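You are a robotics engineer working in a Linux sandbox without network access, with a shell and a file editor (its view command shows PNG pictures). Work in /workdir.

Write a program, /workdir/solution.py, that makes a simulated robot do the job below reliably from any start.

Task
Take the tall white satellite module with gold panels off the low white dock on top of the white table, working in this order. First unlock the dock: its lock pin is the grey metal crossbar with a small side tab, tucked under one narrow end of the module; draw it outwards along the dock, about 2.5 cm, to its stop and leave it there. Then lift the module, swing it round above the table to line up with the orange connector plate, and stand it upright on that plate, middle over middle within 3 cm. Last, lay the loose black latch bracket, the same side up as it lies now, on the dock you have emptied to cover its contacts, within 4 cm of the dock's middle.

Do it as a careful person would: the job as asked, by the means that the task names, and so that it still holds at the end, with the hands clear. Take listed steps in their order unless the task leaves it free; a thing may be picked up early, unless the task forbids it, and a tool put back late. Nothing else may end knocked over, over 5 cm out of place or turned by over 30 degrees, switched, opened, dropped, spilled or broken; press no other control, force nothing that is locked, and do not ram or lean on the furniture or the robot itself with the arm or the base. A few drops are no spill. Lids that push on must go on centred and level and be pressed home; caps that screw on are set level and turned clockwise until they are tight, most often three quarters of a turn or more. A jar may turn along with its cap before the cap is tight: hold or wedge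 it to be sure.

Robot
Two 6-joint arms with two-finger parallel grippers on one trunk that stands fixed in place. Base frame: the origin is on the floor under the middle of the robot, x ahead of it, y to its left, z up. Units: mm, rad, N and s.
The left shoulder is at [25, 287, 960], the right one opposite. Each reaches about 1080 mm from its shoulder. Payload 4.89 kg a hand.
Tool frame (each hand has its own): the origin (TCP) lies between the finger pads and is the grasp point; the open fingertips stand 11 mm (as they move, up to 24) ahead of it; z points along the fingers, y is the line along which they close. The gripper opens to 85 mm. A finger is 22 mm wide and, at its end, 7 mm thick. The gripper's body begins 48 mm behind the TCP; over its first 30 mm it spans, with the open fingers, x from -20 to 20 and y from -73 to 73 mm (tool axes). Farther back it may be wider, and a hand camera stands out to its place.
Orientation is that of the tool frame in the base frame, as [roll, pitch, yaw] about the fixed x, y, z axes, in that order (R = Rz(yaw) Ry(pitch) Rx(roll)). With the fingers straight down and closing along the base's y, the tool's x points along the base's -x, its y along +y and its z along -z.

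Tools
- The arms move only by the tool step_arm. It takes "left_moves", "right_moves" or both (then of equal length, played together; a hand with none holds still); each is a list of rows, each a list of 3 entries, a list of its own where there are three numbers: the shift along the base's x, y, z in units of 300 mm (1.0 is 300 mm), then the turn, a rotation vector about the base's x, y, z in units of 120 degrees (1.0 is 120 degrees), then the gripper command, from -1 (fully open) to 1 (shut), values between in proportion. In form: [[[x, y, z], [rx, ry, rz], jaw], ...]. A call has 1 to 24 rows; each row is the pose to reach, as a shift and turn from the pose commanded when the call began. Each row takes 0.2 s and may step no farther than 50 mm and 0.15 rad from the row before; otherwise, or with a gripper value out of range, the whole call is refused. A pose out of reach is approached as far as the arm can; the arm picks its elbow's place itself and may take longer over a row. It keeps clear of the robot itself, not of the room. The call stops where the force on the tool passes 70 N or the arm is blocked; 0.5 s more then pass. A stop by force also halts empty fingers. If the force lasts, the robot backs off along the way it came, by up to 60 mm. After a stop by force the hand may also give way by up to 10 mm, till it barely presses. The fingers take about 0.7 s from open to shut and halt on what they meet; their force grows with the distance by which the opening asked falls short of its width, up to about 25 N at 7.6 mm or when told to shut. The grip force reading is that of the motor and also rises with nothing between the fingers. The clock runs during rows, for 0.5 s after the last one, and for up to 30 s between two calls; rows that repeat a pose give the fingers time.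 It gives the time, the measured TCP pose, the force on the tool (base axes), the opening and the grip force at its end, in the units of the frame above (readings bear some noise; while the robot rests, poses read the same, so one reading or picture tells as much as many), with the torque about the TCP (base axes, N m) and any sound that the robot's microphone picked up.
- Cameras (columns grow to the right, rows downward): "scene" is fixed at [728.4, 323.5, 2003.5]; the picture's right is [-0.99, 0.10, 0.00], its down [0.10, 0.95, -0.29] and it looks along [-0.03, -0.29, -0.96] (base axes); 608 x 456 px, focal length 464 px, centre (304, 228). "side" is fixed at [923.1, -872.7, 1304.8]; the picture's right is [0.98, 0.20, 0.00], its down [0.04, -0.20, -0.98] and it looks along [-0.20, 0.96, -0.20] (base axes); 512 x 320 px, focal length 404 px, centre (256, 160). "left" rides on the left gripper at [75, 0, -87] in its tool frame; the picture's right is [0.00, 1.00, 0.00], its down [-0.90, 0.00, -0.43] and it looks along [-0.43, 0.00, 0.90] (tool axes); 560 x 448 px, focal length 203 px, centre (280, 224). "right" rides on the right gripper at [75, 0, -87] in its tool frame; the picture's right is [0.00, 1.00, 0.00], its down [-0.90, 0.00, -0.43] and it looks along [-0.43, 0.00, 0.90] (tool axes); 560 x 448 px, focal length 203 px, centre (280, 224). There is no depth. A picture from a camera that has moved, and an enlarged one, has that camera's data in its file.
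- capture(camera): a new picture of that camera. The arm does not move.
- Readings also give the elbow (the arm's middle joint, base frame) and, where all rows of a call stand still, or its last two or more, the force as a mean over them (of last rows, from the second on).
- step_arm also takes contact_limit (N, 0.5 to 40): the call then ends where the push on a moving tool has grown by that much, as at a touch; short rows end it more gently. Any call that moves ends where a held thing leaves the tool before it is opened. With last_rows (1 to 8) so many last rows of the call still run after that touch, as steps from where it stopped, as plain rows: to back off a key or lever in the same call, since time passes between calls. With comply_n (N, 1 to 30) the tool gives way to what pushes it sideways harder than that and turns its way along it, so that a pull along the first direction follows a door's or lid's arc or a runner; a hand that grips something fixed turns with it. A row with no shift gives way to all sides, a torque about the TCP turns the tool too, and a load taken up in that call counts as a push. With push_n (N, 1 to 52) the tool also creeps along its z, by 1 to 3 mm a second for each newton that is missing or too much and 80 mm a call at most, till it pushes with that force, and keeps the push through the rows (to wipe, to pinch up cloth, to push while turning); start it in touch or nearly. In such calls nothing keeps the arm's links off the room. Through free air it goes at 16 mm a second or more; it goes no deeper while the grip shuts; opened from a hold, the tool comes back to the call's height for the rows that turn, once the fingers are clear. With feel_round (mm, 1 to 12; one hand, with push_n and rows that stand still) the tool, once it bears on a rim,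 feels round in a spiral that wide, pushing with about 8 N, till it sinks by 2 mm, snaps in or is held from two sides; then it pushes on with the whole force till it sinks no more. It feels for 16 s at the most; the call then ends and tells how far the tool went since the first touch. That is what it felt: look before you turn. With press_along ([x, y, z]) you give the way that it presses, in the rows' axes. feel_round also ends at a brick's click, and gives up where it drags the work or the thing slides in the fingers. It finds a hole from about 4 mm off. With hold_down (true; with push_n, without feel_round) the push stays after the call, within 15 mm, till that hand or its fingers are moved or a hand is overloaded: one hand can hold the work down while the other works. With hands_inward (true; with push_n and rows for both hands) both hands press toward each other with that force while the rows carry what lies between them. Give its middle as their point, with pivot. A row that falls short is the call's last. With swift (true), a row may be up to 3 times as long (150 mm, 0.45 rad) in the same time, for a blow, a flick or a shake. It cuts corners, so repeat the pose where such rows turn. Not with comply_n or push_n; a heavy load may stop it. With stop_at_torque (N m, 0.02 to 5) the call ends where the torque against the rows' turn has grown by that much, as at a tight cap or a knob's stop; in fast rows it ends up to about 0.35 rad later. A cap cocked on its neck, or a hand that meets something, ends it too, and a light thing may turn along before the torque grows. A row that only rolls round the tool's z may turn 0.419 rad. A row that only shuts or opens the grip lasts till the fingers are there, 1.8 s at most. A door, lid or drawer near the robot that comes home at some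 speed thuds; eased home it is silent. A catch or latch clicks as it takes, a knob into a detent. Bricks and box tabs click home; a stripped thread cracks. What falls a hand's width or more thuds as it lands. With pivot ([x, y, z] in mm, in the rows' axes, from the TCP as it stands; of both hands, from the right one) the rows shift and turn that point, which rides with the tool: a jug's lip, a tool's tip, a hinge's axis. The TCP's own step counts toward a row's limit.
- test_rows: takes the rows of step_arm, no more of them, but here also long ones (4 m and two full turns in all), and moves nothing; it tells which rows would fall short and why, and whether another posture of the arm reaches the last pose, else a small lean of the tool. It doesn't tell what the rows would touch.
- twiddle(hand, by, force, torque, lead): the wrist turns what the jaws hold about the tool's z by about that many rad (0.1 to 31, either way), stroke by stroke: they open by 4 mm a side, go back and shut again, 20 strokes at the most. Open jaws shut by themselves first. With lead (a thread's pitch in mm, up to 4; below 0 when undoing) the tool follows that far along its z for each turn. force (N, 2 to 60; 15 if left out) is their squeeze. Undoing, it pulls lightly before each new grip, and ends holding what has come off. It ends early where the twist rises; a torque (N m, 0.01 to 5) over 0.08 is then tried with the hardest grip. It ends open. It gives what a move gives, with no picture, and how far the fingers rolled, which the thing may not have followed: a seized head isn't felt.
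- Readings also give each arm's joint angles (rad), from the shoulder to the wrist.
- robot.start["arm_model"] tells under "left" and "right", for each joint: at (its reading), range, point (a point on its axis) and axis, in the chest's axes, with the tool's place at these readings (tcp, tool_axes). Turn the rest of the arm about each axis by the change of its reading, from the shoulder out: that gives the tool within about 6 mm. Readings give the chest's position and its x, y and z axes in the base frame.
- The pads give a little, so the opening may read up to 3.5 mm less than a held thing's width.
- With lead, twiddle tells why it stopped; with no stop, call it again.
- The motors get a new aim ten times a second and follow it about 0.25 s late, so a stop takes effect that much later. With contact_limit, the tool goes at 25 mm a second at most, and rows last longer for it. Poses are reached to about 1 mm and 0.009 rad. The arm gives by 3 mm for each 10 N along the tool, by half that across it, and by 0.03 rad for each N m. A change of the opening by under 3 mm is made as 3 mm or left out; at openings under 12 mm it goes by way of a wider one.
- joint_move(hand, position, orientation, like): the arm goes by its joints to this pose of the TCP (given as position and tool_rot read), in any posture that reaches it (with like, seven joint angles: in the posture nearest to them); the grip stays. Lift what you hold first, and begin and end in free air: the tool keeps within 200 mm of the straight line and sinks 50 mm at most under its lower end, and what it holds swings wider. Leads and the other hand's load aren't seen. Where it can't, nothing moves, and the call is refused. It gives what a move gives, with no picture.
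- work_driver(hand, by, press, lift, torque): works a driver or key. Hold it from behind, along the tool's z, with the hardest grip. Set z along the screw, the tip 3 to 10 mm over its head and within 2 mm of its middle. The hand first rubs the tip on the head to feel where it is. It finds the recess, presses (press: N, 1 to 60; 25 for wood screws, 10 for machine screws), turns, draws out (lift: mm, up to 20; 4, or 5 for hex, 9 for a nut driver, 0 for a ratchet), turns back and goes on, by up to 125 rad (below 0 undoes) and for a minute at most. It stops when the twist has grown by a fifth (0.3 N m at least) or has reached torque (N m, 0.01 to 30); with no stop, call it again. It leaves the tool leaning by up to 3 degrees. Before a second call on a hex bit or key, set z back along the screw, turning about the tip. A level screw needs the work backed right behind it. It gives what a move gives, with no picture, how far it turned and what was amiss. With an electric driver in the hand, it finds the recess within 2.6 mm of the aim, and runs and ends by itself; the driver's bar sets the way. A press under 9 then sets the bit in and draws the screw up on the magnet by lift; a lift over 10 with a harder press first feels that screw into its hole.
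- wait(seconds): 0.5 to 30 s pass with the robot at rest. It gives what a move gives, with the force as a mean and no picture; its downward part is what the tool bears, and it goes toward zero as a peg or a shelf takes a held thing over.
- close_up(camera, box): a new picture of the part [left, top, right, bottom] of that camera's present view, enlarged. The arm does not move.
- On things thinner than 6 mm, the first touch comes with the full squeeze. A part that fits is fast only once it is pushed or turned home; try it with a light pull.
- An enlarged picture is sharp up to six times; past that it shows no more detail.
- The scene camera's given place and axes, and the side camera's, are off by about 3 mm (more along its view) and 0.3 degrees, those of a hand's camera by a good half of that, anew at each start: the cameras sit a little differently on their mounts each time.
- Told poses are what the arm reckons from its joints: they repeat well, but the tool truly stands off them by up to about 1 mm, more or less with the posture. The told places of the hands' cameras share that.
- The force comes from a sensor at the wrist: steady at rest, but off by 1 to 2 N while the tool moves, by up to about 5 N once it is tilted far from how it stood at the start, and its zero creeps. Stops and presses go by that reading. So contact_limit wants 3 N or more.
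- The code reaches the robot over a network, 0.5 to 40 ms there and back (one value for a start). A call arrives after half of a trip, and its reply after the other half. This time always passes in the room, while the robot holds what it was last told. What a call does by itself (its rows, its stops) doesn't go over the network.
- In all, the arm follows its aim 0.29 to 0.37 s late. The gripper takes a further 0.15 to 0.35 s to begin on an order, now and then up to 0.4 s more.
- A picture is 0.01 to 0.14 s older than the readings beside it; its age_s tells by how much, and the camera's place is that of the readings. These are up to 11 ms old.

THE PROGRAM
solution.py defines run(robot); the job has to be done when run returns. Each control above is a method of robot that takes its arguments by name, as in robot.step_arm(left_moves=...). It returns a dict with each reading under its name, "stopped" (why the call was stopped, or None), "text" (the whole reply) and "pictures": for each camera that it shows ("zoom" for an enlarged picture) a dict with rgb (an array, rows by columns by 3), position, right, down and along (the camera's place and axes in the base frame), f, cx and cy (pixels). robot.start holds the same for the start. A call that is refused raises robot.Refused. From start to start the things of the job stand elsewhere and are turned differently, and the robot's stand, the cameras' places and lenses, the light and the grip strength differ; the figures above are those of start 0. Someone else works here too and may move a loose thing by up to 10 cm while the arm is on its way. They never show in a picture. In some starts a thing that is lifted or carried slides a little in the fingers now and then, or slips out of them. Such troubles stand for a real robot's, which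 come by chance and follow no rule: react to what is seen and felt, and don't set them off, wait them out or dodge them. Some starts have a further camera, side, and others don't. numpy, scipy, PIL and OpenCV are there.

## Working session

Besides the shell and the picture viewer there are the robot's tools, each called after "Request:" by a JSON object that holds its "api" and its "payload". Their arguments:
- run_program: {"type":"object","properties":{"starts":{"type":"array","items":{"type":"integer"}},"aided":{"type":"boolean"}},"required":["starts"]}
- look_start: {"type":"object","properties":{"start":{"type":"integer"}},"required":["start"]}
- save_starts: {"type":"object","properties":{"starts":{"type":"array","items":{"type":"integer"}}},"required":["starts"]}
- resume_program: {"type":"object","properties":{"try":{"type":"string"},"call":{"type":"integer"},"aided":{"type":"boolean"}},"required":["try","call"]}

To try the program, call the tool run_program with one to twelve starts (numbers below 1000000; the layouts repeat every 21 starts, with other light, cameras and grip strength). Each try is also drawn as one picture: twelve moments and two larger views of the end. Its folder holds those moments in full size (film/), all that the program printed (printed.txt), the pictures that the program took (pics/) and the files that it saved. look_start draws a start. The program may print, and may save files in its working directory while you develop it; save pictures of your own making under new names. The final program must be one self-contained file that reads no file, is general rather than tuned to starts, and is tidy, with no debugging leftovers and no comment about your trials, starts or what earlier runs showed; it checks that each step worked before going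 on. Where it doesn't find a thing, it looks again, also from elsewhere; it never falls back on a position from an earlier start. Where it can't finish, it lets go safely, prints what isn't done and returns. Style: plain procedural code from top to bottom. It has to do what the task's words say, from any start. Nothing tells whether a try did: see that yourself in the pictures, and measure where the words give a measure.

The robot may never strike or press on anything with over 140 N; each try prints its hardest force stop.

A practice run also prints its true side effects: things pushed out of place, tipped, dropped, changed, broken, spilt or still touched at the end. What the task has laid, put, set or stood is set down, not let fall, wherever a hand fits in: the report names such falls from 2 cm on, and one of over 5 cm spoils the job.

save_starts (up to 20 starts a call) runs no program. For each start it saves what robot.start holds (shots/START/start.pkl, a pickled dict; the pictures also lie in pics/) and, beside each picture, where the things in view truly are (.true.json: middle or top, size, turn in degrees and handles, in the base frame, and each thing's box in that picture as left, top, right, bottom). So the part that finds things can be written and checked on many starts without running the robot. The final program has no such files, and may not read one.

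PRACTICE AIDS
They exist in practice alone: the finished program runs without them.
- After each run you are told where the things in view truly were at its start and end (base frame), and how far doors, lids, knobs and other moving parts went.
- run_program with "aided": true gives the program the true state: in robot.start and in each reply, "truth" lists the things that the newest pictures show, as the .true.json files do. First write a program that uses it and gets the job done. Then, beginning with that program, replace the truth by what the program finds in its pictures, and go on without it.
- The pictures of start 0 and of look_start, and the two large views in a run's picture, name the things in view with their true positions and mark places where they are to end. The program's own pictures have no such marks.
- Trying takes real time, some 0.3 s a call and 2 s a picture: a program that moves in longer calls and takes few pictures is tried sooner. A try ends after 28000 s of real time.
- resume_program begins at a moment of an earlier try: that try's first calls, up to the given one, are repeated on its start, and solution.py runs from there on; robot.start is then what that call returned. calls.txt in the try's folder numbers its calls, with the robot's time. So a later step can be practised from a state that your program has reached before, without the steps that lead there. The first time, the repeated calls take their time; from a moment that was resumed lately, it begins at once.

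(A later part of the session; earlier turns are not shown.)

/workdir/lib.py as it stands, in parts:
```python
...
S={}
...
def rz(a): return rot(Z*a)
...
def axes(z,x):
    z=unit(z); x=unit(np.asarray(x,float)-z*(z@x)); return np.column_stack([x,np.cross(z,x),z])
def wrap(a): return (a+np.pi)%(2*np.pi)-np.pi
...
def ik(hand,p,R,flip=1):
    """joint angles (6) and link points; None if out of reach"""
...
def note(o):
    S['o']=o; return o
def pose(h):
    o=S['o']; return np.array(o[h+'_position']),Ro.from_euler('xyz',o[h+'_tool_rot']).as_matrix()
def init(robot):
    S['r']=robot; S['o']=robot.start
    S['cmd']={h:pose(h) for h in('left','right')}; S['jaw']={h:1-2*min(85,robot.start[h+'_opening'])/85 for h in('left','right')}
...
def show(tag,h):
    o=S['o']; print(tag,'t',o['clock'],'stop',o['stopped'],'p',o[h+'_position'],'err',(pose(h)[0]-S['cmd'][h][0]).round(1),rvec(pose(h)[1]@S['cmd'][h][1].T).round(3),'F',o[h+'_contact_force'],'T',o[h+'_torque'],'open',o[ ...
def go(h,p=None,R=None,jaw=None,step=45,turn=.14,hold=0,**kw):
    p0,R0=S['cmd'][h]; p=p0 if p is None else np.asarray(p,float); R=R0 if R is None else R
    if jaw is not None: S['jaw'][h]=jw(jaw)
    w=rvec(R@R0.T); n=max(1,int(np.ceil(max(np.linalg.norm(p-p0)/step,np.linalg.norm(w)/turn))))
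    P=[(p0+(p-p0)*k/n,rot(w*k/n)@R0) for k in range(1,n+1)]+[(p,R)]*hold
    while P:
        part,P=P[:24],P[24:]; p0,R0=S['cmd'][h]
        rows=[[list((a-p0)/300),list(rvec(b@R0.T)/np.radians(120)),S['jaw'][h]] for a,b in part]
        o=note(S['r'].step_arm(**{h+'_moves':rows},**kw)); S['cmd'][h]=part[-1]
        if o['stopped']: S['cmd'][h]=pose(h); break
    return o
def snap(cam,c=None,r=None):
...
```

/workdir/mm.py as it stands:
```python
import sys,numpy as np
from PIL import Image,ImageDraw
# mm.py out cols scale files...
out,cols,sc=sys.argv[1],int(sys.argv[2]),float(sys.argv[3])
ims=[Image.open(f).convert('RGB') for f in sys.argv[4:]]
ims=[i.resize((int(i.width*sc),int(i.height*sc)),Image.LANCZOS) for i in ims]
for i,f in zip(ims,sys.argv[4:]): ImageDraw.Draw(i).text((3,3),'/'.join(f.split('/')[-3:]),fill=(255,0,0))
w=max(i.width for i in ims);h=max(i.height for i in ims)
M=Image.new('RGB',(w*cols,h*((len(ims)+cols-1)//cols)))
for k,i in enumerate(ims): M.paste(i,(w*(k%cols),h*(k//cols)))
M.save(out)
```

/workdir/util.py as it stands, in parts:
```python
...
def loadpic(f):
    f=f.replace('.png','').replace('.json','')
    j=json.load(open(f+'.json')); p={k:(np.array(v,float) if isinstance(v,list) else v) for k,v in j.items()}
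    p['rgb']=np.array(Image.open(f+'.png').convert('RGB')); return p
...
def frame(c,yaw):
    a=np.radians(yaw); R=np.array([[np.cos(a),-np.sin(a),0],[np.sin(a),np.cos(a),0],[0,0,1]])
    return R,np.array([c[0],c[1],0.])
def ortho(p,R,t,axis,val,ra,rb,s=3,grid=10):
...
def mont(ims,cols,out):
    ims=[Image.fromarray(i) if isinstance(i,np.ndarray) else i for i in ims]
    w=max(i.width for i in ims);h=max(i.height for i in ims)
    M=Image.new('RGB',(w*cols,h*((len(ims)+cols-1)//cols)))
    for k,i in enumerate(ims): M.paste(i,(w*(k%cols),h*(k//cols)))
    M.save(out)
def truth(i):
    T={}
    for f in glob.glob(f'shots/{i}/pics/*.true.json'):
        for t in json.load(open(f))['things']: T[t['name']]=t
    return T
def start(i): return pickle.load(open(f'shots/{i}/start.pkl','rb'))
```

View /workdir/v/a.png

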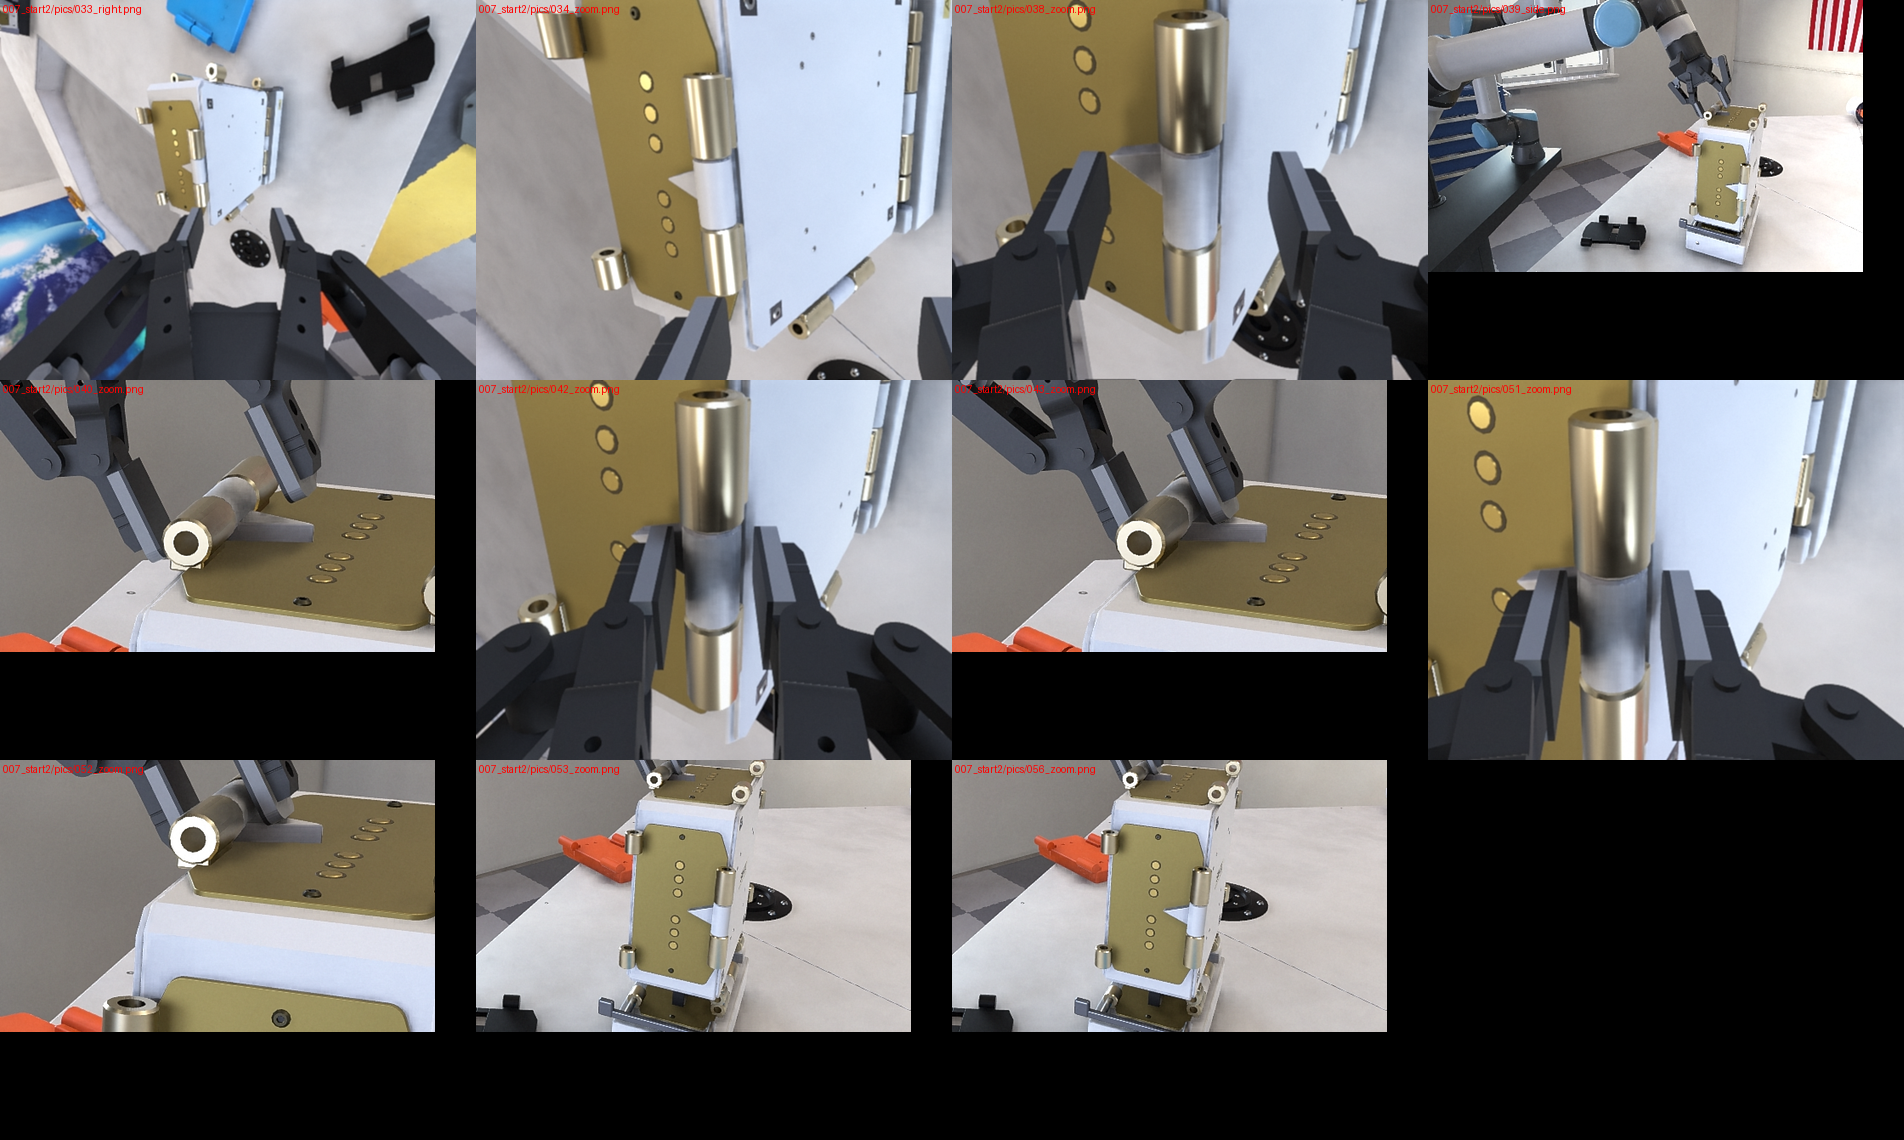

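```bash
cd /workdir; cat > reach.py <<'E'
from lib import *
from util import *
def graspR(al,ga):
    v=np.array([0,1.,0]);u=np.array([1.,0,0])
    z=v*np.sin(al)-Z*np.cos(al); z=z*np.cos(ga)+u*np.sin(ga); return axes(z,u)
def d(h,p,R):
    r=ik(h,p,R)
    if r is None or abs(np.sin(r[0][4]))<0.3: return 999
    return r[2]
for i in range(21):
    T=truth(i); D=T['corner dock']; P=T['spare connector plate']
    out=[]
    for h in('right','left'):
      for fl in(0,1):
        dy=wrap(np.radians(P['yaw']-D['yaw'])+fl*np.pi)
        if abs(dy)>np.radians(150): continue
        M0=rz(np.radians(D['yaw'])); M1=rz(np.radians(D['yaw'])+dy)
        p0=np.array(D['centre'])*[1,1,0]+M0@[0,-45.5,1215]; p1=np.array(P['centre'])*[1,1,0]+M1@[0,-45.5,1185]
        best=None
        for al in range(0,61,5):
          for ga in range(-60,61,10):
            G=graspR(np.radians(al),np.radians(ga))
            m=max(d(h,p0-G[:,2]@M0.T*13+Z*35,M0@G),d(h,p1-G[:,2]@M1.T*13+Z*40,M1@G))
            if m<808:
                c=max(al-30,0)*2+abs(ga)+abs(al-30)*.1
                if best is None or c<best[0]: best=(c,al,ga,round(m))
        if best: out.append((h,int(np.degrees(dy)),best[1:]))
    print(i,D['centre'][:2],D['yaw'],P['centre'][:2],P['yaw'],out)
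E
python3 reach.py
```

```text
0 [963.0, -118.0] -107.0 [848.0, 316.0] -91.0 [('right', 15, (60, -40, 808)), ('left', 15, (60, 0, 805))]
1 [892.0, 94.0] -107.0 [812.0, 670.0] -78.0 [('left', 29, (30, 0, 774))]
2 [892.0, -189.0] -107.0 [779.0, 361.0] -50.0 [('right', 57, (55, -10, 807)), ('left', 57, (55, 0, 807))]
3 [1034.0, -189.0] -107.0 [967.0, 184.0] -72.0 []
4 [892.0, -189.0] -107.0 [764.0, 268.0] -32.0 [('right', 75, (40, 0, 798)), ('left', 75, (55, 0, 807))]
5 [815.0, 447.0] -62.0 [474.0, 581.0] -52.0 [('left', 9, (30, 0, 683))]
6 [892.0, -189.0] -107.0 [700.0, 91.0] -30.0 [('right', 77, (30, 0, 777)), ('right', -103, (5, -60, 802)), ('left', 77, (55, 0, 807))]
7 [822.0, -472.0] -107.0 [813.0, 3.0] -110.0 [('right', -2, (30, 0, 797))]
8 [915.0, 247.0] -62.0 [585.0, 409.0] -67.0 [('left', -4, (30, 0, 797))]
9 [893.0, -401.0] -107.0 [774.0, 88.0] -81.0 [('right', 26, (30, 0, 763))]
10 [963.0, -47.0] -107.0 [855.0, 360.0] -119.0 [('left', -11, (50, 0, 800))]
11 [797.0, 35.0] -152.0 [903.0, 341.0] -127.0 [('left', 24, (30, 0, 758))]
12 [892.0, -260.0] -107.0 [740.0, 139.0] 145.0 [('right', 72, (30, 0, 757))]
13 [822.0, -472.0] -107.0 [870.0, 78.0] -178.0 [('right', -71, (15, -60, 808)), ('right', 108, (30, 30, 783))]
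14 [892.0, -543.0] -107.0 [853.0, -1.0] 137.0 [('right', 63, (30, 0, 773))]
15 [1034.0, -189.0] -107.0 [942.0, 349.0] 40.0 []
16 [893.0, -259.0] -107.0 [752.0, 192.0] -171.0 [('right', -63, (5, -50, 807)), ('right', 116, (30, 20, 803))]
17 [893.0, -330.0] -107.0 [778.0, 210.0] -43.0 [('right', 63, (35, 0, 790))]
18 [822.0, 164.0] -107.0 [695.0, 575.0] -154.0 [('left', -47, (30, 0, 727)), ('left', 132, (30, 0, 781))]
19 [892.0, 94.0] -107.0 [757.0, 552.0] -157.0 [('left', -49, (30, 0, 774)), ('left', 130, (30, 10, 777))]
20 [892.0, -189.0] -107.0 [901.0, 403.0] 103.0 [('left', 29, (55, 0, 807))]
```

```bash
cd /workdir; cat > e3.py <<'E'
def run(robot):
    init(robot); T={t['name']:t for t in robot.start['truth']}
    d=T['corner dock']; M=rz(np.radians(d['yaw']-.3)); u,v=M[:,0],M[:,1]; c=np.array(d['centre'])*[1,1,0]
    L=lambda a,b,z: c+a*u+b*v+z*Z
    h='left'
    al=np.radians(45); z=v*np.sin(al)-Z*np.cos(al); R=axes(z,-v)
    tab=L(84,-69.5,993)
    go(h,tab-z*100,R,jaw=30); go(h,tab-z*17,step=20); go(h,jaw=0); go(h,S['cmd'][h][0]+u*29,step=5); go(h,jaw=30); go(h,S['cmd'][h][0]-z*150)
    for uu,a,dep in((0,0,17),(0,15,17),(0,30,17),(0,45,17),(0,60,17),(35,0,17),(35,30,17),(35,45,17),(35,60,17)):
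        al=np.radians(a); z=v*np.sin(al)-Z*np.cos(al); R=axes(z,u)
        bar=L(uu,-45.5,1215.5)
        print(uu,a,dep)
        go(h,bar-z*70,R,jaw=50)
        go(h,bar-z*dep,step=20); show(' at',h)
        go(h,jaw=0); show(' shut',h); snap(h,bar,50)
        go(h,jaw=50); go(h,bar-z*70)
E
cat lib.py e3.py > solution.py
```

```text
(no output)
```

Request:
{"api": "run_program", "payload": {"starts": [5], "aided": true}}

```text
start 5: the program ran to its end; ended at 82 s after 60 calls; force stops 0; side effects: none; picture: runs/008_start5/film.png
truly, at the start (base frame, mm): corner dock lock pin middle [832.0, 383.0, 985.0], slid to 26.0 (shut 0.0, open 26.0); satellite module middle [815.0, 447.0, 1100.0], turned -62.0 degrees; spare connector plate middle [474.0, 581.0, 942.0], turned -52.0 degrees; small latch bracket middle [717.0, 267.0, 930.0], turned 67.0 degrees; corner dock middle [815.0, 447.0, 956.0], turned -62.0 degrees
truly, at the end (base frame, mm): corner dock lock pin middle [844.0, 360.0, 985.0], slid to 0.0 (shut 0.0, open 26.0); satellite module middle [810.0, 444.0, 1100.0], turned -64.0 degrees; spare connector plate middle [474.0, 581.0, 942.0], turned -52.0 degrees; small latch bracket middle [717.0, 267.0, 930.0], turned 67.0 degrees; corner dock middle [815.0, 447.0, 956.0], turned -62.0 degrees
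truly, parts that move: corner dock lock pin slides from 0 (shut) to 26 (open) mm: 26 at the start, -0 to 26 on the way, 0 at the end
r [-3.4 -6.1 -1.8] [ 0.025 -0.018 -0.044] F [2.1, -0.6, 10.5] T [-0.17, -0.05, 0.3] open 18.5 20.9
0 15 17
 at t 25.9 stop None p [767.3, 418.2, 1225.3] err [-3.5 -5.6 -6.6] [ 0.036 -0.003 -0.044] F [0.6, 0.8, 1.4] T [-0.12, 0.16, -0.01] open 50.1 0.0
 shut t 27.4 stop None p [767.8, 418.2, 1226.7] err [-3.  -5.6 -5.2] [ 0.037 -0.006 -0.039] F [2.5, 1.8, 4.6] T [-0.27, 0.1, 0.12] open 22.7 21.1
0 30 17
 at t 32.2 stop None p [764.3, 416.3, 1223.5] err [-2.9 -5.6 -6.7] [ 0.043 -0.002 -0.035] F [0.7, 1.6, 2.8] T [-0.28, 0.32, -0.06] open 50.4 0.1
 shut t 34.3 stop None p [764.7, 417.0, 1224.9] err [-2.5 -4.9 -5.3] [ 0.042 -0.005 -0.03 ] F [3.3, 1.9, 5.3] T [-0.3, 0.28, 0.1] open 25.5 21.5
0 45 17
 at t 39.1 stop None p [761.1, 414.5, 1221.1] err [-3.  -5.8 -6.4] [ 0.053  0.004 -0.019] F [1.4, 2.2, 2.9] T [-0.35, 0.47, -0.1] open 50.4 0.0
 shut t 41.2 stop None p [761.1, 414.5, 1223.2] err [-3.  -5.8 -4.3] [ 0.05   0.006 -0.02 ] F [3.5, 2.5, 8.0] T [-0.53, 0.72, -0.08] open 28.8 20.7
0 60 17
 at t 46.9 stop None p [758.0, 413.1, 1217.6] err [-3.7 -5.9 -6.4] [ 0.053  0.004 -0.009] F [1.3, 2.8, 3.1] T [-0.35, 0.51, -0.2] open 50.1 0.1
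 shut t 48.8 stop None p [757.9, 413.1, 1218.2] err [-3.8 -5.9 -5.8] [ 0.05   0.014 -0.008] F [0.2, 3.6, 6.2] T [-0.64, 0.87, -0.21] open 35.3 20.1
35 0 17
 at t 54.9 stop None p [783.8, 389.3, 1226.1] err [-7.2 -5.6 -6.4] [ 0.052 -0.049 -0.048] F [0.1, 0.2, 4.6] T [-0.06, -0.11, 0.0] open 50.4 1.0
 shut t 56.4 stop None p [783.3, 389.0, 1230.4] err [-7.7 -5.9 -2.1] [ 0.041 -0.056 -0.039] F [0.2, 0.2, 13.0] T [-0.16, 0.04, 0.24] open 19.3 21.0
35 30 17
 at t 62.4 stop None p [776.7, 385.2, 1221.4] err [-6.8 -5.7 -8.8] [ 0.065 -0.036 -0.029] F [1.5, 1.6, 2.5] T [-0.26, 0.39, -0.03] open 49.6 0.1
 shut t 64.6 stop None p [777.1, 385.4, 1223.8] err [-6.4 -5.5 -6.4] [ 0.064 -0.039 -0.026] F [3.8, 2.3, 7.3] T [-0.38, 0.43, 0.11] open 26.0 20.9
35 45 17
 at t 70.2 stop None p [773.8, 383.4, 1219.2] err [-6.5 -5.9 -8.3] [ 0.072 -0.034 -0.02 ] F [1.4, 2.5, 2.8] T [-0.36, 0.45, -0.15] open 50.4 0.1
 shut t 71.7 stop None p [773.6, 383.3, 1221.9] err [-6.7 -6.  -5.6] [ 0.069 -0.031 -0.021] F [3.1, 2.9, 9.6] T [-0.53, 0.62, -0.18] open 30.5 20.7
35 60 17
 at t 77.3 stop None p [772.0, 382.6, 1215.7] err [-5.9 -5.4 -8.3] [ 0.079 -0.034 -0.008] F [1.6, 3.7, 3.5] T [-0.42, 0.56, -0.3] open 50.4 0.0
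 shut t 79.4 stop None p [771.0, 382.1, 1217.6] err [-6.9 -5.9 -6.4] [ 0.07  -0.028 -0.006] F [3.7, 3.5, 8.0] T [-0.59, 0.78, -0.23] open 36.1 19.3
```

```bash
cd /workdir; head -5 runs/008_start5/printed.txt; python3 mm.py v/a.png 5 0.7 $(ls runs/008_start5/pics/*.png | grep -v 000_ | tail -12)
```

```text
0 0 17
 at t 18.4 stop None p [771.2, 420.0, 1227.5] err [-3.5 -5.8 -5. ] [ 0.027 -0.012 -0.046] F [-0.4, 0.1, 4.4] T [0.04, -0.1, 0.0] open 50.1 0.4
 shut t 19.9 stop None p [771.3, 419.7, 1230.7] err [-3.4 -6.1 -1.8] [ 0.025 -0.018 -0.044] F [2.1, -0.6, 10.5] T [-0.17, -0.05, 0.3] open 18.5 20.9
0 15 17
 at t 25.9 stop None p [767.3, 418.2, 1225.3] err [-3.5 -5.6 -6.6] [ 0.036 -0.003 -0.044] F [0.6, 0.8, 1.4] T [-0.12, 0.16, -0.01] open 50.1 0.0
```

View /workdir/v/a.png

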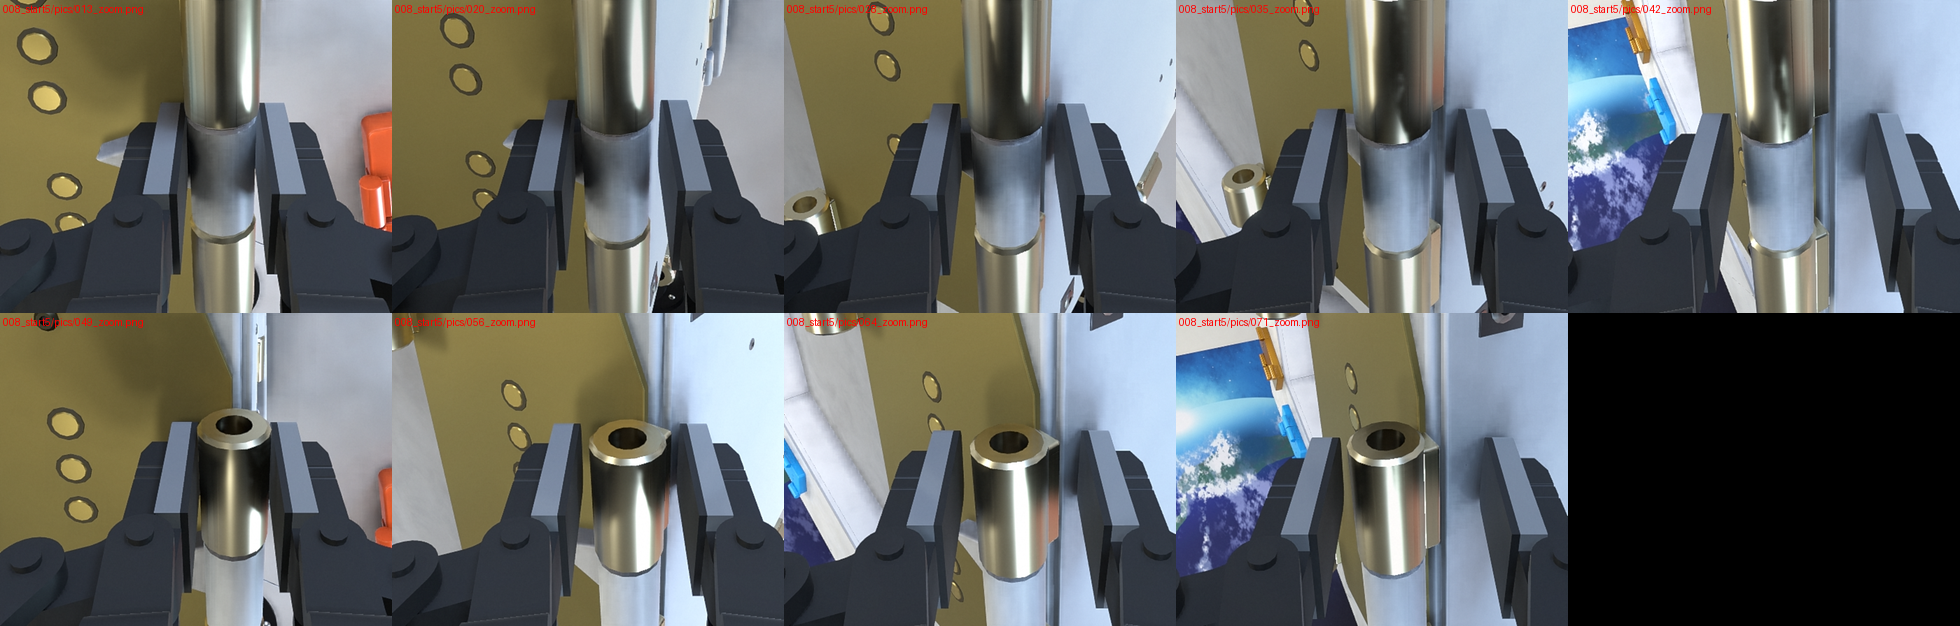

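```bash
cd /workdir; cat > solution.py <<'E'
def run(robot):
    r=[[[0,0,0],[0,0,0],1]]*4
    o=robot.step_arm(left_moves=r,right_moves=r)
    print(o['left_finger_force'],o['right_finger_force'],o['left_opening'],o['right_opening'],list(robot.start['pictures']))
E
```

```text
(no output)
```

Request:
{"api": "run_program", "payload": {"starts": [0,2,5,3,15,21], "aided": true}}

```text
start 0: the program ran to its end; ended at 2 s after 1 calls; force stops 0; side effects: none; picture: runs/009_start0/film.png
truly, at the start (base frame, mm): corner dock lock pin middle [930.0, -175.0, 985.0], slid to 26.0 (shut 0.0, open 26.0); satellite module middle [963.0, -118.0, 1100.0], turned -107.0 degrees; spare connector plate middle [848.0, 316.0, 942.0], turned -91.0 degrees; small latch bracket middle [738.0, -164.0, 930.0], turned 56.0 degrees; corner dock middle [963.0, -118.0, 956.0], turned -107.0 degrees
truly, at the end (base frame, mm): corner dock lock pin middle [930.0, -175.0, 985.0], slid to 26.0 (shut 0.0, open 26.0); satellite module middle [963.0, -118.0, 1100.0], turned -107.0 degrees; spare connector plate middle [848.0, 316.0, 942.0], turned -91.0 degrees; small latch bracket middle [738.0, -164.0, 930.0], turned 56.0 degrees; corner dock middle [963.0, -118.0, 956.0], turned -107.0 degrees
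truly, parts that move: corner dock lock pin slides from 0 (shut) to 26 (open) mm: 26 at the start, 26 to 26 on the way, 26 at the end
20.1 18.9 0.0 0.0 ['scene', 'right', 'left', 'side']

start 2: the program ran to its end; ended at 3 s after 1 calls; force stops 0; side effects: none; picture: runs/009_start2/film.png
truly, at the start (base frame, mm): corner dock lock pin middle [859.0, -246.0, 985.0], slid to 26.0 (shut 0.0, open 26.0); satellite module middle [892.0, -189.0, 1100.0], turned -107.0 degrees; spare connector plate middle [779.0, 361.0, 942.0], turned -50.0 degrees; small latch bracket middle [634.0, -242.0, 930.0], turned -178.0 degrees; corner dock middle [892.0, -189.0, 956.0], turned -107.0 degrees
truly, at the end (base frame, mm): corner dock lock pin middle [859.0, -246.0, 985.0], slid to 26.0 (shut 0.0, open 26.0); satellite module middle [892.0, -189.0, 1100.0], turned -107.0 degrees; spare connector plate middle [779.0, 361.0, 942.0], turned -50.0 degrees; small latch bracket middle [634.0, -242.0, 930.0], turned -178.0 degrees; corner dock middle [892.0, -189.0, 956.0], turned -107.0 degrees
truly, parts that move: corner dock lock pin slides from 0 (shut) to 26 (open) mm: 26 at the start, 26 to 26 on the way, 26 at the end
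31.7 34.9 0.0 0.0 ['scene', 'right', 'left', 'side']

start 5: the program ran to its end; ended at 3 s after 1 calls; force stops 0; side effects: none; picture: runs/009_start5/film.png
truly, at the start (base frame, mm): corner dock lock pin middle [832.0, 383.0, 985.0], slid to 26.0 (shut 0.0, open 26.0); satellite module middle [815.0, 447.0, 1100.0], turned -62.0 degrees; spare connector plate middle [474.0, 581.0, 942.0], turned -52.0 degrees; small latch bracket middle [717.0, 267.0, 930.0], turned 67.0 degrees; corner dock middle [815.0, 447.0, 956.0], turned -62.0 degrees
truly, at the end (base frame, mm): corner dock lock pin middle [832.0, 383.0, 985.0], slid to 26.0 (shut 0.0, open 26.0); satellite module middle [815.0, 447.0, 1100.0], turned -62.0 degrees; spare connector plate middle [474.0, 581.0, 942.0], turned -52.0 degrees; small latch bracket middle [717.0, 267.0, 930.0], turned 67.0 degrees; corner dock middle [815.0, 447.0, 956.0], turned -62.0 degrees
truly, parts that move: corner dock lock pin slides from 0 (shut) to 26 (open) mm: 26 at the start, 26 to 26 on the way, 26 at the end
17.1 16.9 0.0 0.0 ['scene', 'right', 'left', 'side']

start 3: the program ran to its end; ended at 2 s after 1 calls; force stops 0; side effects: none; picture: runs/009_start3/film.png
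truly, at the start (base frame, mm): corner dock lock pin middle [1001.0, -246.0, 985.0], slid to 26.0 (shut 0.0, open 26.0); satellite module middle [1034.0, -189.0, 1100.0], turned -107.0 degrees; spare connector plate middle [967.0, 184.0, 942.0], turned -72.0 degrees; small latch bracket middle [832.0, -214.0, 930.0], turned -153.0 degrees; corner dock middle [1034.0, -189.0, 956.0], turned -107.0 degrees
truly, at the end (base frame, mm): corner dock lock pin middle [1001.0, -246.0, 985.0], slid to 26.0 (shut 0.0, open 26.0); satellite module middle [1034.0, -189.0, 1100.0], turned -107.0 degrees; spare connector plate middle [967.0, 184.0, 942.0], turned -72.0 degrees; small latch bracket middle [832.0, -214.0, 930.0], turned -153.0 degrees; corner dock middle [1034.0, -189.0, 956.0], turned -107.0 degrees
truly, parts that move: corner dock lock pin slides from 0 (shut) to 26 (open) mm: 26 at the start, 26 to 26 on the way, 26 at the end
34.7 32.1 0.0 0.0 ['scene', 'right', 'left', 'side']

start 15: the program ran to its end; ended at 2 s after 1 calls; force stops 0; side effects: none; picture: runs/009_start15/film.png
truly, at the start (base frame, mm): corner dock lock pin middle [1001.0, -246.0, 985.0], slid to 26.0 (shut 0.0, open 26.0); satellite module middle [1034.0, -189.0, 1100.0], turned -107.0 degrees; spare connector plate middle [942.0, 349.0, 942.0], turned 40.0 degrees; small latch bracket middle [812.0, -115.0, 930.0], turned 178.0 degrees; corner dock middle [1034.0, -189.0, 956.0], turned -107.0 degrees
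truly, at the end (base frame, mm): corner dock lock pin middle [1001.0, -246.0, 985.0], slid to 26.0 (shut 0.0, open 26.0); satellite module middle [1034.0, -189.0, 1100.0], turned -107.0 degrees; spare connector plate middle [942.0, 349.0, 942.0], turned 40.0 degrees; small latch bracket middle [812.0, -115.0, 930.0], turned 178.0 degrees; corner dock middle [1034.0, -189.0, 956.0], turned -107.0 degrees
truly, parts that move: corner dock lock pin slides from 0 (shut) to 26 (open) mm: 26 at the start, 26 to 26 on the way, 26 at the end
23.3 23.6 0.0 0.0 ['scene', 'right', 'left', 'side']

start 21: the program ran to its end; ended at 3 s after 1 calls; force stops 0; side effects: none; picture: runs/009_start21/film.png
truly, at the start (base frame, mm): corner dock lock pin middle [930.0, -176.0, 985.0], slid to 26.0 (shut 0.0, open 26.0); satellite module middle [963.0, -118.0, 1100.0], turned -107.0 degrees; spare connector plate middle [848.0, 316.0, 942.0], turned -91.0 degrees; small latch bracket middle [738.0, -164.0, 930.0], turned 56.0 degrees; corner dock middle [963.0, -118.0, 956.0], turned -107.0 degrees
truly, at the end (base frame, mm): corner dock lock pin middle [930.0, -176.0, 985.0], slid to 26.0 (shut 0.0, open 26.0); satellite module middle [963.0, -118.0, 1100.0], turned -107.0 degrees; spare connector plate middle [848.0, 316.0, 942.0], turned -91.0 degrees; small latch bracket middle [738.0, -164.0, 930.0], turned 56.0 degrees; corner dock middle [963.0, -118.0, 956.0], turned -107.0 degrees
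truly, parts that move: corner dock lock pin slides from 0 (shut) to 26 (open) mm: 26 at the start, 26 to 26 on the way, 26 at the end
23.1 23.0 0.0 0.0 ['scene', 'right', 'left', 'side']
```

```bash
cd /workdir; head -9 runs/008_start5/calls.txt; python3 - <<'E'
s=open('lib.py').read()
s=s.replace("def go(h,p=None,R=None,jaw=None,step=45,turn=.14,hold=0,**kw):\n","def go(h,p=None,R=None,jaw=None,step=45,turn=.14,hold=0,free=False,**kw):\n    if free:\n        p=S['cmd'][h][0] if p is None else p; R=S['cmd'][h][1] if R is None else R; S['cmd'][h]=pose(h)\n")
s=s.replace("        if o['stopped']: S['cmd']","        odd=[l for l in o['text'].split('\\n') if not l.startswith(('clock','left','right','chest'))]\n        if odd: print('   TEXT',odd)\n        if o['stopped']: S['cmd']")
s+='''
def tru(name):
    o=S['r'].capture(camera='scene'); return {t['name']:t for t in o['truth']}.get(name)
'''
open('lib.py','w').write(s)
E
cat > e4.py <<'E'
def run(robot):
    init(robot)
    h='left'
    for a,dep in((0,20),(15,16),(30,13),(45,13),(45,17),(58,15)):
        d=tru('satellite module'); M=rz(np.radians(d['yaw'])); u,v=M[:,0],M[:,1]; c=np.array(d['centre'])*[1,1,0]
        al=np.radians(a); z=v*np.sin(al)-Z*np.cos(al); R=axes(z,u)
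        bar=c-45.5*v+1215*Z
        print(a,dep,d['centre'],d['yaw'])
        go(h,bar-z*70,R,jaw=50,free=True)
        go(h,bar-z*dep,R,step=20,free=True)
        go(h,jaw=0); show(' shut',h)
        go(h,bar-z*dep+Z*40,step=5,hold=4); show(' lift',h)
        d=tru('satellite module'); print(' ',(np.array(d['centre'])-c)@M,d['tilt'],d['yaw'])
        note(robot.wait(seconds=8))
        d=tru('satellite module'); print(' ',(np.array(d['centre'])-c)@M,d['tilt'],d['yaw'],S['o'][h+'_opening'])
        if d['tilt']>4: break
        go(h,bar-z*dep,step=5)
        go(h,jaw=50); go(h,bar-z*70)
E
cat lib.py e4.py > solution.py
```

```text
1 3.8 s step_arm
2 6.4 s step_arm
3 8.1 s step_arm
4 10.0 s step_arm
5 12.3 s step_arm
6 13.8 s step_arm
7 17.1 s step_arm
8 18.4 s step_arm
9 19.9 s step_arm
```

Request:
{"api": "resume_program", "payload": {"try": "008_start5", "call": 6, "aided": true}}

```text
start 5: the program ran to its end; ended at 31 s after 8 calls; force stops 0; side effects: module is still touched; picture: runs/010_start5/film.png
truly, at the start (base frame, mm): corner dock lock pin middle [832.0, 383.0, 985.0], slid to 26.0 (shut 0.0, open 26.0); satellite module middle [815.0, 447.0, 1100.0], turned -62.0 degrees; spare connector plate middle [474.0, 581.0, 942.0], turned -52.0 degrees; small latch bracket middle [717.0, 267.0, 930.0], turned 67.0 degrees; corner dock middle [815.0, 447.0, 956.0], turned -62.0 degrees
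truly, at the end (base frame, mm): corner dock lock pin middle [844.0, 360.0, 985.0], slid to 0.0 (shut 0.0, open 26.0); satellite module middle [789.0, 434.0, 1126.0], turned -62.0 degrees; spare connector plate middle [474.0, 581.0, 942.0], turned -52.0 degrees; small latch bracket middle [717.0, 267.0, 930.0], turned 67.0 degrees; corner dock middle [815.0, 447.0, 956.0], turned -62.0 degrees
truly, parts that move: corner dock lock pin slides from 0 (shut) to 26 (open) mm: 26 at the start, -0 to 26 on the way, 0 at the end
0 20 [815.0, 447.0, 1100.0] -62.0
 shut t 20.0 stop None p [775.2, 426.1, 1235.1] err [0.4 0.5 0.1] [-0.002  0.003  0.   ] F [1.8, 0.8, 1.4] T [0.02, -0.03, -0.05] open 17.9 21.1
 lift t 22.3 stop None p [774.6, 425.6, 1270.4] err [-0.2 -0.  -4.6] [-0.003 -0.     0.002] F [0.0, 0.3, -13.2] T [-0.1, 0.19, -0.01] open 19.9 20.7
  [-7.27941925e-01 -2.90597677e+01  1.12500000e+03] 14 -62.0
  [-7.27941925e-01 -2.90597677e+01  1.12600000e+03] 14 -62.0 19.9
```

```bash
cd /workdir; sed -i 's/for a,dep in(*.*$/XX/; s/for a,dep in ((0,20).*/for a,dep in ((30,10),(45,10),(58,10),(45,14),(30,14),(15,13),(0,15)):/' e4.py; grep -n "for a" e4.py; cat lib.py e4.py > solution.py
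```

```text
(no output)
```

Request:
{"api": "resume_program", "payload": {"try": "008_start5", "call": 6, "aided": true}}

```text
start 5: the program crashed; ended at 14 s after 0 calls; force stops 0; side effects: none; picture: runs/011_start5/film.png
truly, at the start (base frame, mm): corner dock lock pin middle [832.0, 383.0, 985.0], slid to 26.0 (shut 0.0, open 26.0); satellite module middle [815.0, 447.0, 1100.0], turned -62.0 degrees; spare connector plate middle [474.0, 581.0, 942.0], turned -52.0 degrees; small latch bracket middle [717.0, 267.0, 930.0], turned 67.0 degrees; corner dock middle [815.0, 447.0, 956.0], turned -62.0 degrees
truly, at the end (base frame, mm): corner dock lock pin middle [844.0, 360.0, 985.0], slid to -0.0 (shut 0.0, open 26.0); satellite module middle [815.0, 447.0, 1100.0], turned -62.0 degrees; spare connector plate middle [474.0, 581.0, 942.0], turned -52.0 degrees; small latch bracket middle [717.0, 267.0, 930.0], turned 67.0 degrees; corner dock middle [815.0, 447.0, 956.0], turned -62.0 degrees; connector plate middle [1080.0, 247.0, 942.0], turned -2.0 degrees
truly, parts that move: corner dock lock pin slides from 0 (shut) to 26 (open) mm: 26 at the start, -0 to 26 on the way, -0 at the end
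Traceback (most recent call last):
  File "solution.py", line 76
    d=tru('satellite module'); M=rz(np.radians(d['yaw'])); u,v=M[:,0],M[:,1]; c=np.array(d['centre'])*[1,1,0]
IndentationError: unexpected indent
```

```bash
cd /workdir; sed -i 's/^    XX$/    for a,dep in ((30,10),(45,10),(58,10),(45,14),(30,14),(15,13),(0,15)):/' e4.py; cat lib.py e4.py > solution.py; python3 -m py_compile solution.py
```

```text
(no output)
```

Request:
{"api": "resume_program", "payload": {"try": "008_start5", "call": 6, "aided": true}}

```text
start 5: the program ran to its end; ended at 32 s after 8 calls; force stops 0; side effects: module is still touched; picture: runs/012_start5/film.png
truly, at the start (base frame, mm): corner dock lock pin middle [832.0, 383.0, 985.0], slid to 26.0 (shut 0.0, open 26.0); satellite module middle [815.0, 447.0, 1100.0], turned -62.0 degrees; spare connector plate middle [474.0, 581.0, 942.0], turned -52.0 degrees; small latch bracket middle [717.0, 267.0, 930.0], turned 67.0 degrees; corner dock middle [815.0, 447.0, 956.0], turned -62.0 degrees
truly, at the end (base frame, mm): corner dock lock pin middle [844.0, 360.0, 985.0], slid to 0.0 (shut 0.0, open 26.0); satellite module middle [788.0, 434.0, 1127.0], turned -62.0 degrees; spare connector plate middle [474.0, 581.0, 942.0], turned -52.0 degrees; small latch bracket middle [717.0, 267.0, 930.0], turned 67.0 degrees; corner dock middle [815.0, 447.0, 956.0], turned -62.0 degrees
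truly, parts that move: corner dock lock pin slides from 0 (shut) to 26 (open) mm: 26 at the start, -0 to 26 on the way, 0 at the end
30 10 [815.0, 447.0, 1100.0] -62.0
 shut t 20.6 stop None p [770.2, 422.7, 1224.0] err [-0.2 -0.6  0.3] [ 0.002  0.001 -0.002] F [-1.4, 0.1, 2.0] T [-0.24, 0.27, -0.08] open 25.2 21.1
 lift t 23.6 stop None p [770.3, 423.5, 1262.9] err [-0.1  0.2 -0.8] [0.002 0.001 0.005] F [1.2, 0.9, -11.9] T [-0.3, 0.54, 0.0] open 26.9 20.7
  [  -2.08036108  -29.47324376 1127.        ] 16 -62.0
  [  -1.19741349  -29.94271532 1127.        ] 16 -62.0 26.9
```

```bash
cd /workdir; cat > e5.py <<'E'
def run(robot):
    init(robot)
    h='left'
    def probe(M,c,R,a,dirn,dist,tag):
        p=c+M@np.array(a,float)-R[:,2]*24
        go(h,p+Z*30,R,jaw=0,free=True); go(h,p,R,free=True)
        F0=np.array(S['o'][h+'_contact_force'])
        rows=[[list(M@np.array(dirn)*dist*k/20/300),[0,0,0],1] for k in range(1,21)]
        o=note(robot.step_arm(left_moves=rows,contact_limit=3))
        q=pose(h); print(tag,a,'->',(M.T@(q[0]+q[1][:,2]*24-c)).round(1),bool(o['stopped']),(np.array(o[h+'_contact_force'])-F0).round(1))
        go(h,p,R,free=True); go(h,p+Z*30,R,free=True)
    d=tru('spare connector plate'); M=rz(np.radians(d['yaw'])); c=np.array(d['centre'])*[1,1,0]; R=axes(-Z,M[:,0]*-1)
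    go(h,c+Z*1150,R,jaw=85,free=True); snap(h,c+945*Z,150)
    for a in ((0,0),(25,56),(80,-56),(80,48),(0,-48),(25,34),(80,-34)):
        probe(M,c,R,(*a,975),(0,0,-1),50,'plate')
    probe(M,c,R,(25,20,953),(0,1,0),30,'in+')
    probe(M,c,R,(80,-20,953),(0,-1,0),30,'in-')
    probe(M,c,R,(80,52,953),(-1,0,0),30,'mid end')
    probe(M,c,R,(25,-52,953),(1,0,0),30,'end in')
    print(tru('spare connector plate'))
E
cat lib.py e5.py > solution.py; python3 -m py_compile solution.py
```

```text
(no output)
```

Request:
{"api": "resume_program", "payload": {"try": "008_start5", "call": 6, "aided": true}}

```text
start 5: the program ran to its end; ended at 96 s after 59 calls; force stops 0; side effects: none; picture: runs/013_start5/film.png
truly, at the start (base frame, mm): corner dock lock pin middle [832.0, 383.0, 985.0], slid to 26.0 (shut 0.0, open 26.0); satellite module middle [815.0, 447.0, 1100.0], turned -62.0 degrees; spare connector plate middle [474.0, 581.0, 942.0], turned -52.0 degrees; small latch bracket middle [717.0, 267.0, 930.0], turned 67.0 degrees; corner dock middle [815.0, 447.0, 956.0], turned -62.0 degrees
truly, at the end (base frame, mm): corner dock lock pin middle [844.0, 360.0, 985.0], slid to -0.0 (shut 0.0, open 26.0); satellite module middle [815.0, 447.0, 1100.0], turned -62.0 degrees; spare connector plate middle [478.0, 575.0, 942.0], turned -44.0 degrees; small latch bracket middle [717.0, 267.0, 930.0], turned 67.0 degrees; corner dock middle [815.0, 447.0, 956.0], turned -62.0 degrees
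truly, parts that move: corner dock lock pin slides from 0 (shut) to 26 (open) mm: 26 at the start, -0 to 26 on the way, -0 at the end
plate (0, 0, 975) -> [1.000e-01 5.000e-01 9.469e+02] True [-0.1 -0.6  1.1]
plate (25, 56, 975) -> [ 24.   56.1 964.1] True [-0.3 -0.6  1.3]
plate (80, -56, 975) -> [ 80.2 -55.7 964.4] True [-0.7 -0.3  0.5]
plate (80, 48, 975) -> [ 79.8  47.  946.6] True [ 0.4 -0.9  0.8]
plate (0, -48, 975) -> [-2.000e-01 -4.740e+01  9.468e+02] True [ 0.2 -0.8  1.3]
plate (25, 34, 975) -> [ 24.3  34.  946.9] True [-0.5 -0.9  0.6]
plate (80, -34, 975) -> [ 80.  -33.8 946.7] True [0.  0.4 0.7]
in+ (25, 20, 953) -> [ 25.1  39.8 953.2] True [0.2 1.3 0.1]
in- (80, -20, 953) -> [ 80.5 -34.4 953.6] True [ 0.3 -0.2  1. ]
mid end (80, 52, 953) -> [ 49.8  51.8 953. ] False [-0.4 -1.  -0.3]
end in (25, -52, 953) -> [ 54.8 -52.2 952.9] False [-0.5  0.7  1. ]
{'name': 'spare connector plate', 'centre': [478.0, 575.0, 942.0], 'size': [208.0, 133.0, 45.0], 'yaw': -44.0, 'tilt': 0, 'foot_top_z': [920.0, 964.0]}
```

```bash
cd /workdir; cat > e6.py <<'E'
def run(robot):
    init(robot); T={t['name']:t for t in robot.start['truth']}
    d=T['corner dock']; M=rz(np.radians(d['yaw']-.3)); u,v=M[:,0],M[:,1]; c=np.array(d['centre'])*[1,1,0]
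    L=lambda a,b,z: c+a*u+b*v+z*Z
    h='left'
    al=np.radians(45); z=v*np.sin(al)-Z*np.cos(al); R=axes(z,-v)
    tab=L(84,-69.5,993)
    go(h,tab-z*100,R,jaw=30); go(h,tab-z*17,R,step=20,free=True); go(h,jaw=0); show('shut',h); go(h,S['cmd'][h][0]+u*28,step=5); go(h,jaw=30); go(h,S['cmd'][h][0]-z*150)
E
cat lib.py e6.py > solution.py; python3 -c "
from util import *
p=loadpic(glob.glob('runs/013_start5/pics/*zoom.png')[-1])
R,t=frame([474,581],-52)
mont([ortho(p,R,t,2,956,(-120,120),(-80,80),5)],1,'v/a.png')"
```

```text
(no output)
```

Request:
{"api": "run_program", "payload": {"starts": [26,47,68], "aided": true}}

```text
start 26: the program ran to its end; ended at 11 s after 6 calls; force stops 0; side effects: none; picture: runs/014_start26/film.png
truly, at the start (base frame, mm): corner dock lock pin middle [832.0, 383.0, 985.0], slid to 26.0 (shut 0.0, open 26.0); satellite module middle [815.0, 447.0, 1100.0], turned -62.0 degrees; spare connector plate middle [474.0, 581.0, 942.0], turned -52.0 degrees; small latch bracket middle [717.0, 267.0, 930.0], turned 67.0 degrees; corner dock middle [815.0, 447.0, 956.0], turned -62.0 degrees
truly, at the end (base frame, mm): corner dock lock pin middle [844.0, 360.0, 985.0], slid to -0.0 (shut 0.0, open 26.0); satellite module middle [815.0, 447.0, 1100.0], turned -62.0 degrees; spare connector plate middle [474.0, 581.0, 942.0], turned -52.0 degrees; small latch bracket middle [717.0, 267.0, 930.0], turned 67.0 degrees; corner dock middle [815.0, 447.0, 956.0], turned -62.0 degrees; connector plate middle [1080.0, 247.0, 942.0], turned -2.0 degrees
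truly, parts that move: corner dock lock pin slides from 0 (shut) to 26 (open) mm: 26 at the start, -0 to 26 on the way, -0 at the end
shut t 6.3 stop None p [782.3, 335.7, 1004.9] err [ 0.4  1.  -0.1] [ 0.001 -0.003  0.002] F [0.4, 2.0, 0.7] T [-0.28, 0.17, -0.14] open 8.0 23.8

start 47: the program ran to its end; ended at 10 s after 6 calls; force stops 0; side effects: none; picture: runs/014_start47/film.png
truly, at the start (base frame, mm): corner dock lock pin middle [832.0, 383.0, 985.0], slid to 26.0 (shut 0.0, open 26.0); satellite module middle [815.0, 447.0, 1100.0], turned -62.0 degrees; spare connector plate middle [474.0, 581.0, 942.0], turned -52.0 degrees; small latch bracket middle [717.0, 267.0, 930.0], turned 67.0 degrees; corner dock middle [815.0, 447.0, 956.0], turned -62.0 degrees
truly, at the end (base frame, mm): corner dock lock pin middle [844.0, 360.0, 985.0], slid to -0.0 (shut 0.0, open 26.0); satellite module middle [815.0, 447.0, 1100.0], turned -62.0 degrees; spare connector plate middle [474.0, 581.0, 942.0], turned -52.0 degrees; small latch bracket middle [717.0, 267.0, 930.0], turned 67.0 degrees; corner dock middle [815.0, 447.0, 956.0], turned -62.0 degrees; connector plate middle [1080.0, 247.0, 942.0], turned -2.0 degrees
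truly, parts that move: corner dock lock pin slides from 0 (shut) to 26 (open) mm: 26 at the start, -0 to 26 on the way, -0 at the end
shut t 5.6 stop None p [781.9, 335.0, 1005.2] err [0.  0.3 0.2] [ 0.003 -0.003 -0.001] F [-1.9, 0.6, 0.9] T [-0.09, -0.15, -0.12] open 8.0 40.7

start 68: the program ran to its end; ended at 11 s after 6 calls; force stops 0; side effects: none; picture: runs/014_start68/film.png
truly, at the start (base frame, mm): corner dock lock pin middle [832.0, 383.0, 985.0], slid to 26.0 (shut 0.0, open 26.0); satellite module middle [815.0, 447.0, 1100.0], turned -62.0 degrees; spare connector plate middle [474.0, 581.0, 942.0], turned -52.0 degrees; small latch bracket middle [717.0, 267.0, 930.0], turned 67.0 degrees; corner dock middle [815.0, 447.0, 956.0], turned -62.0 degrees
truly, at the end (base frame, mm): corner dock lock pin middle [844.0, 360.0, 985.0], slid to -0.0 (shut 0.0, open 26.0); satellite module middle [815.0, 447.0, 1100.0], turned -62.0 degrees; spare connector plate middle [474.0, 581.0, 942.0], turned -52.0 degrees; small latch bracket middle [717.0, 267.0, 930.0], turned 67.0 degrees; corner dock middle [815.0, 447.0, 956.0], turned -62.0 degrees; connector plate middle [1080.0, 247.0, 942.0], turned -2.0 degrees
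truly, parts that move: corner dock lock pin slides from 0 (shut) to 26 (open) mm: 26 at the start, -0 to 26 on the way, -0 at the end
shut t 5.9 stop None p [782.3, 335.4, 1004.7] err [ 0.4  0.7 -0.3] [ 0.002 -0.005  0.002] F [1.5, 0.7, -0.7] T [-0.07, 0.1, 0.07] open 8.0 25.3
```

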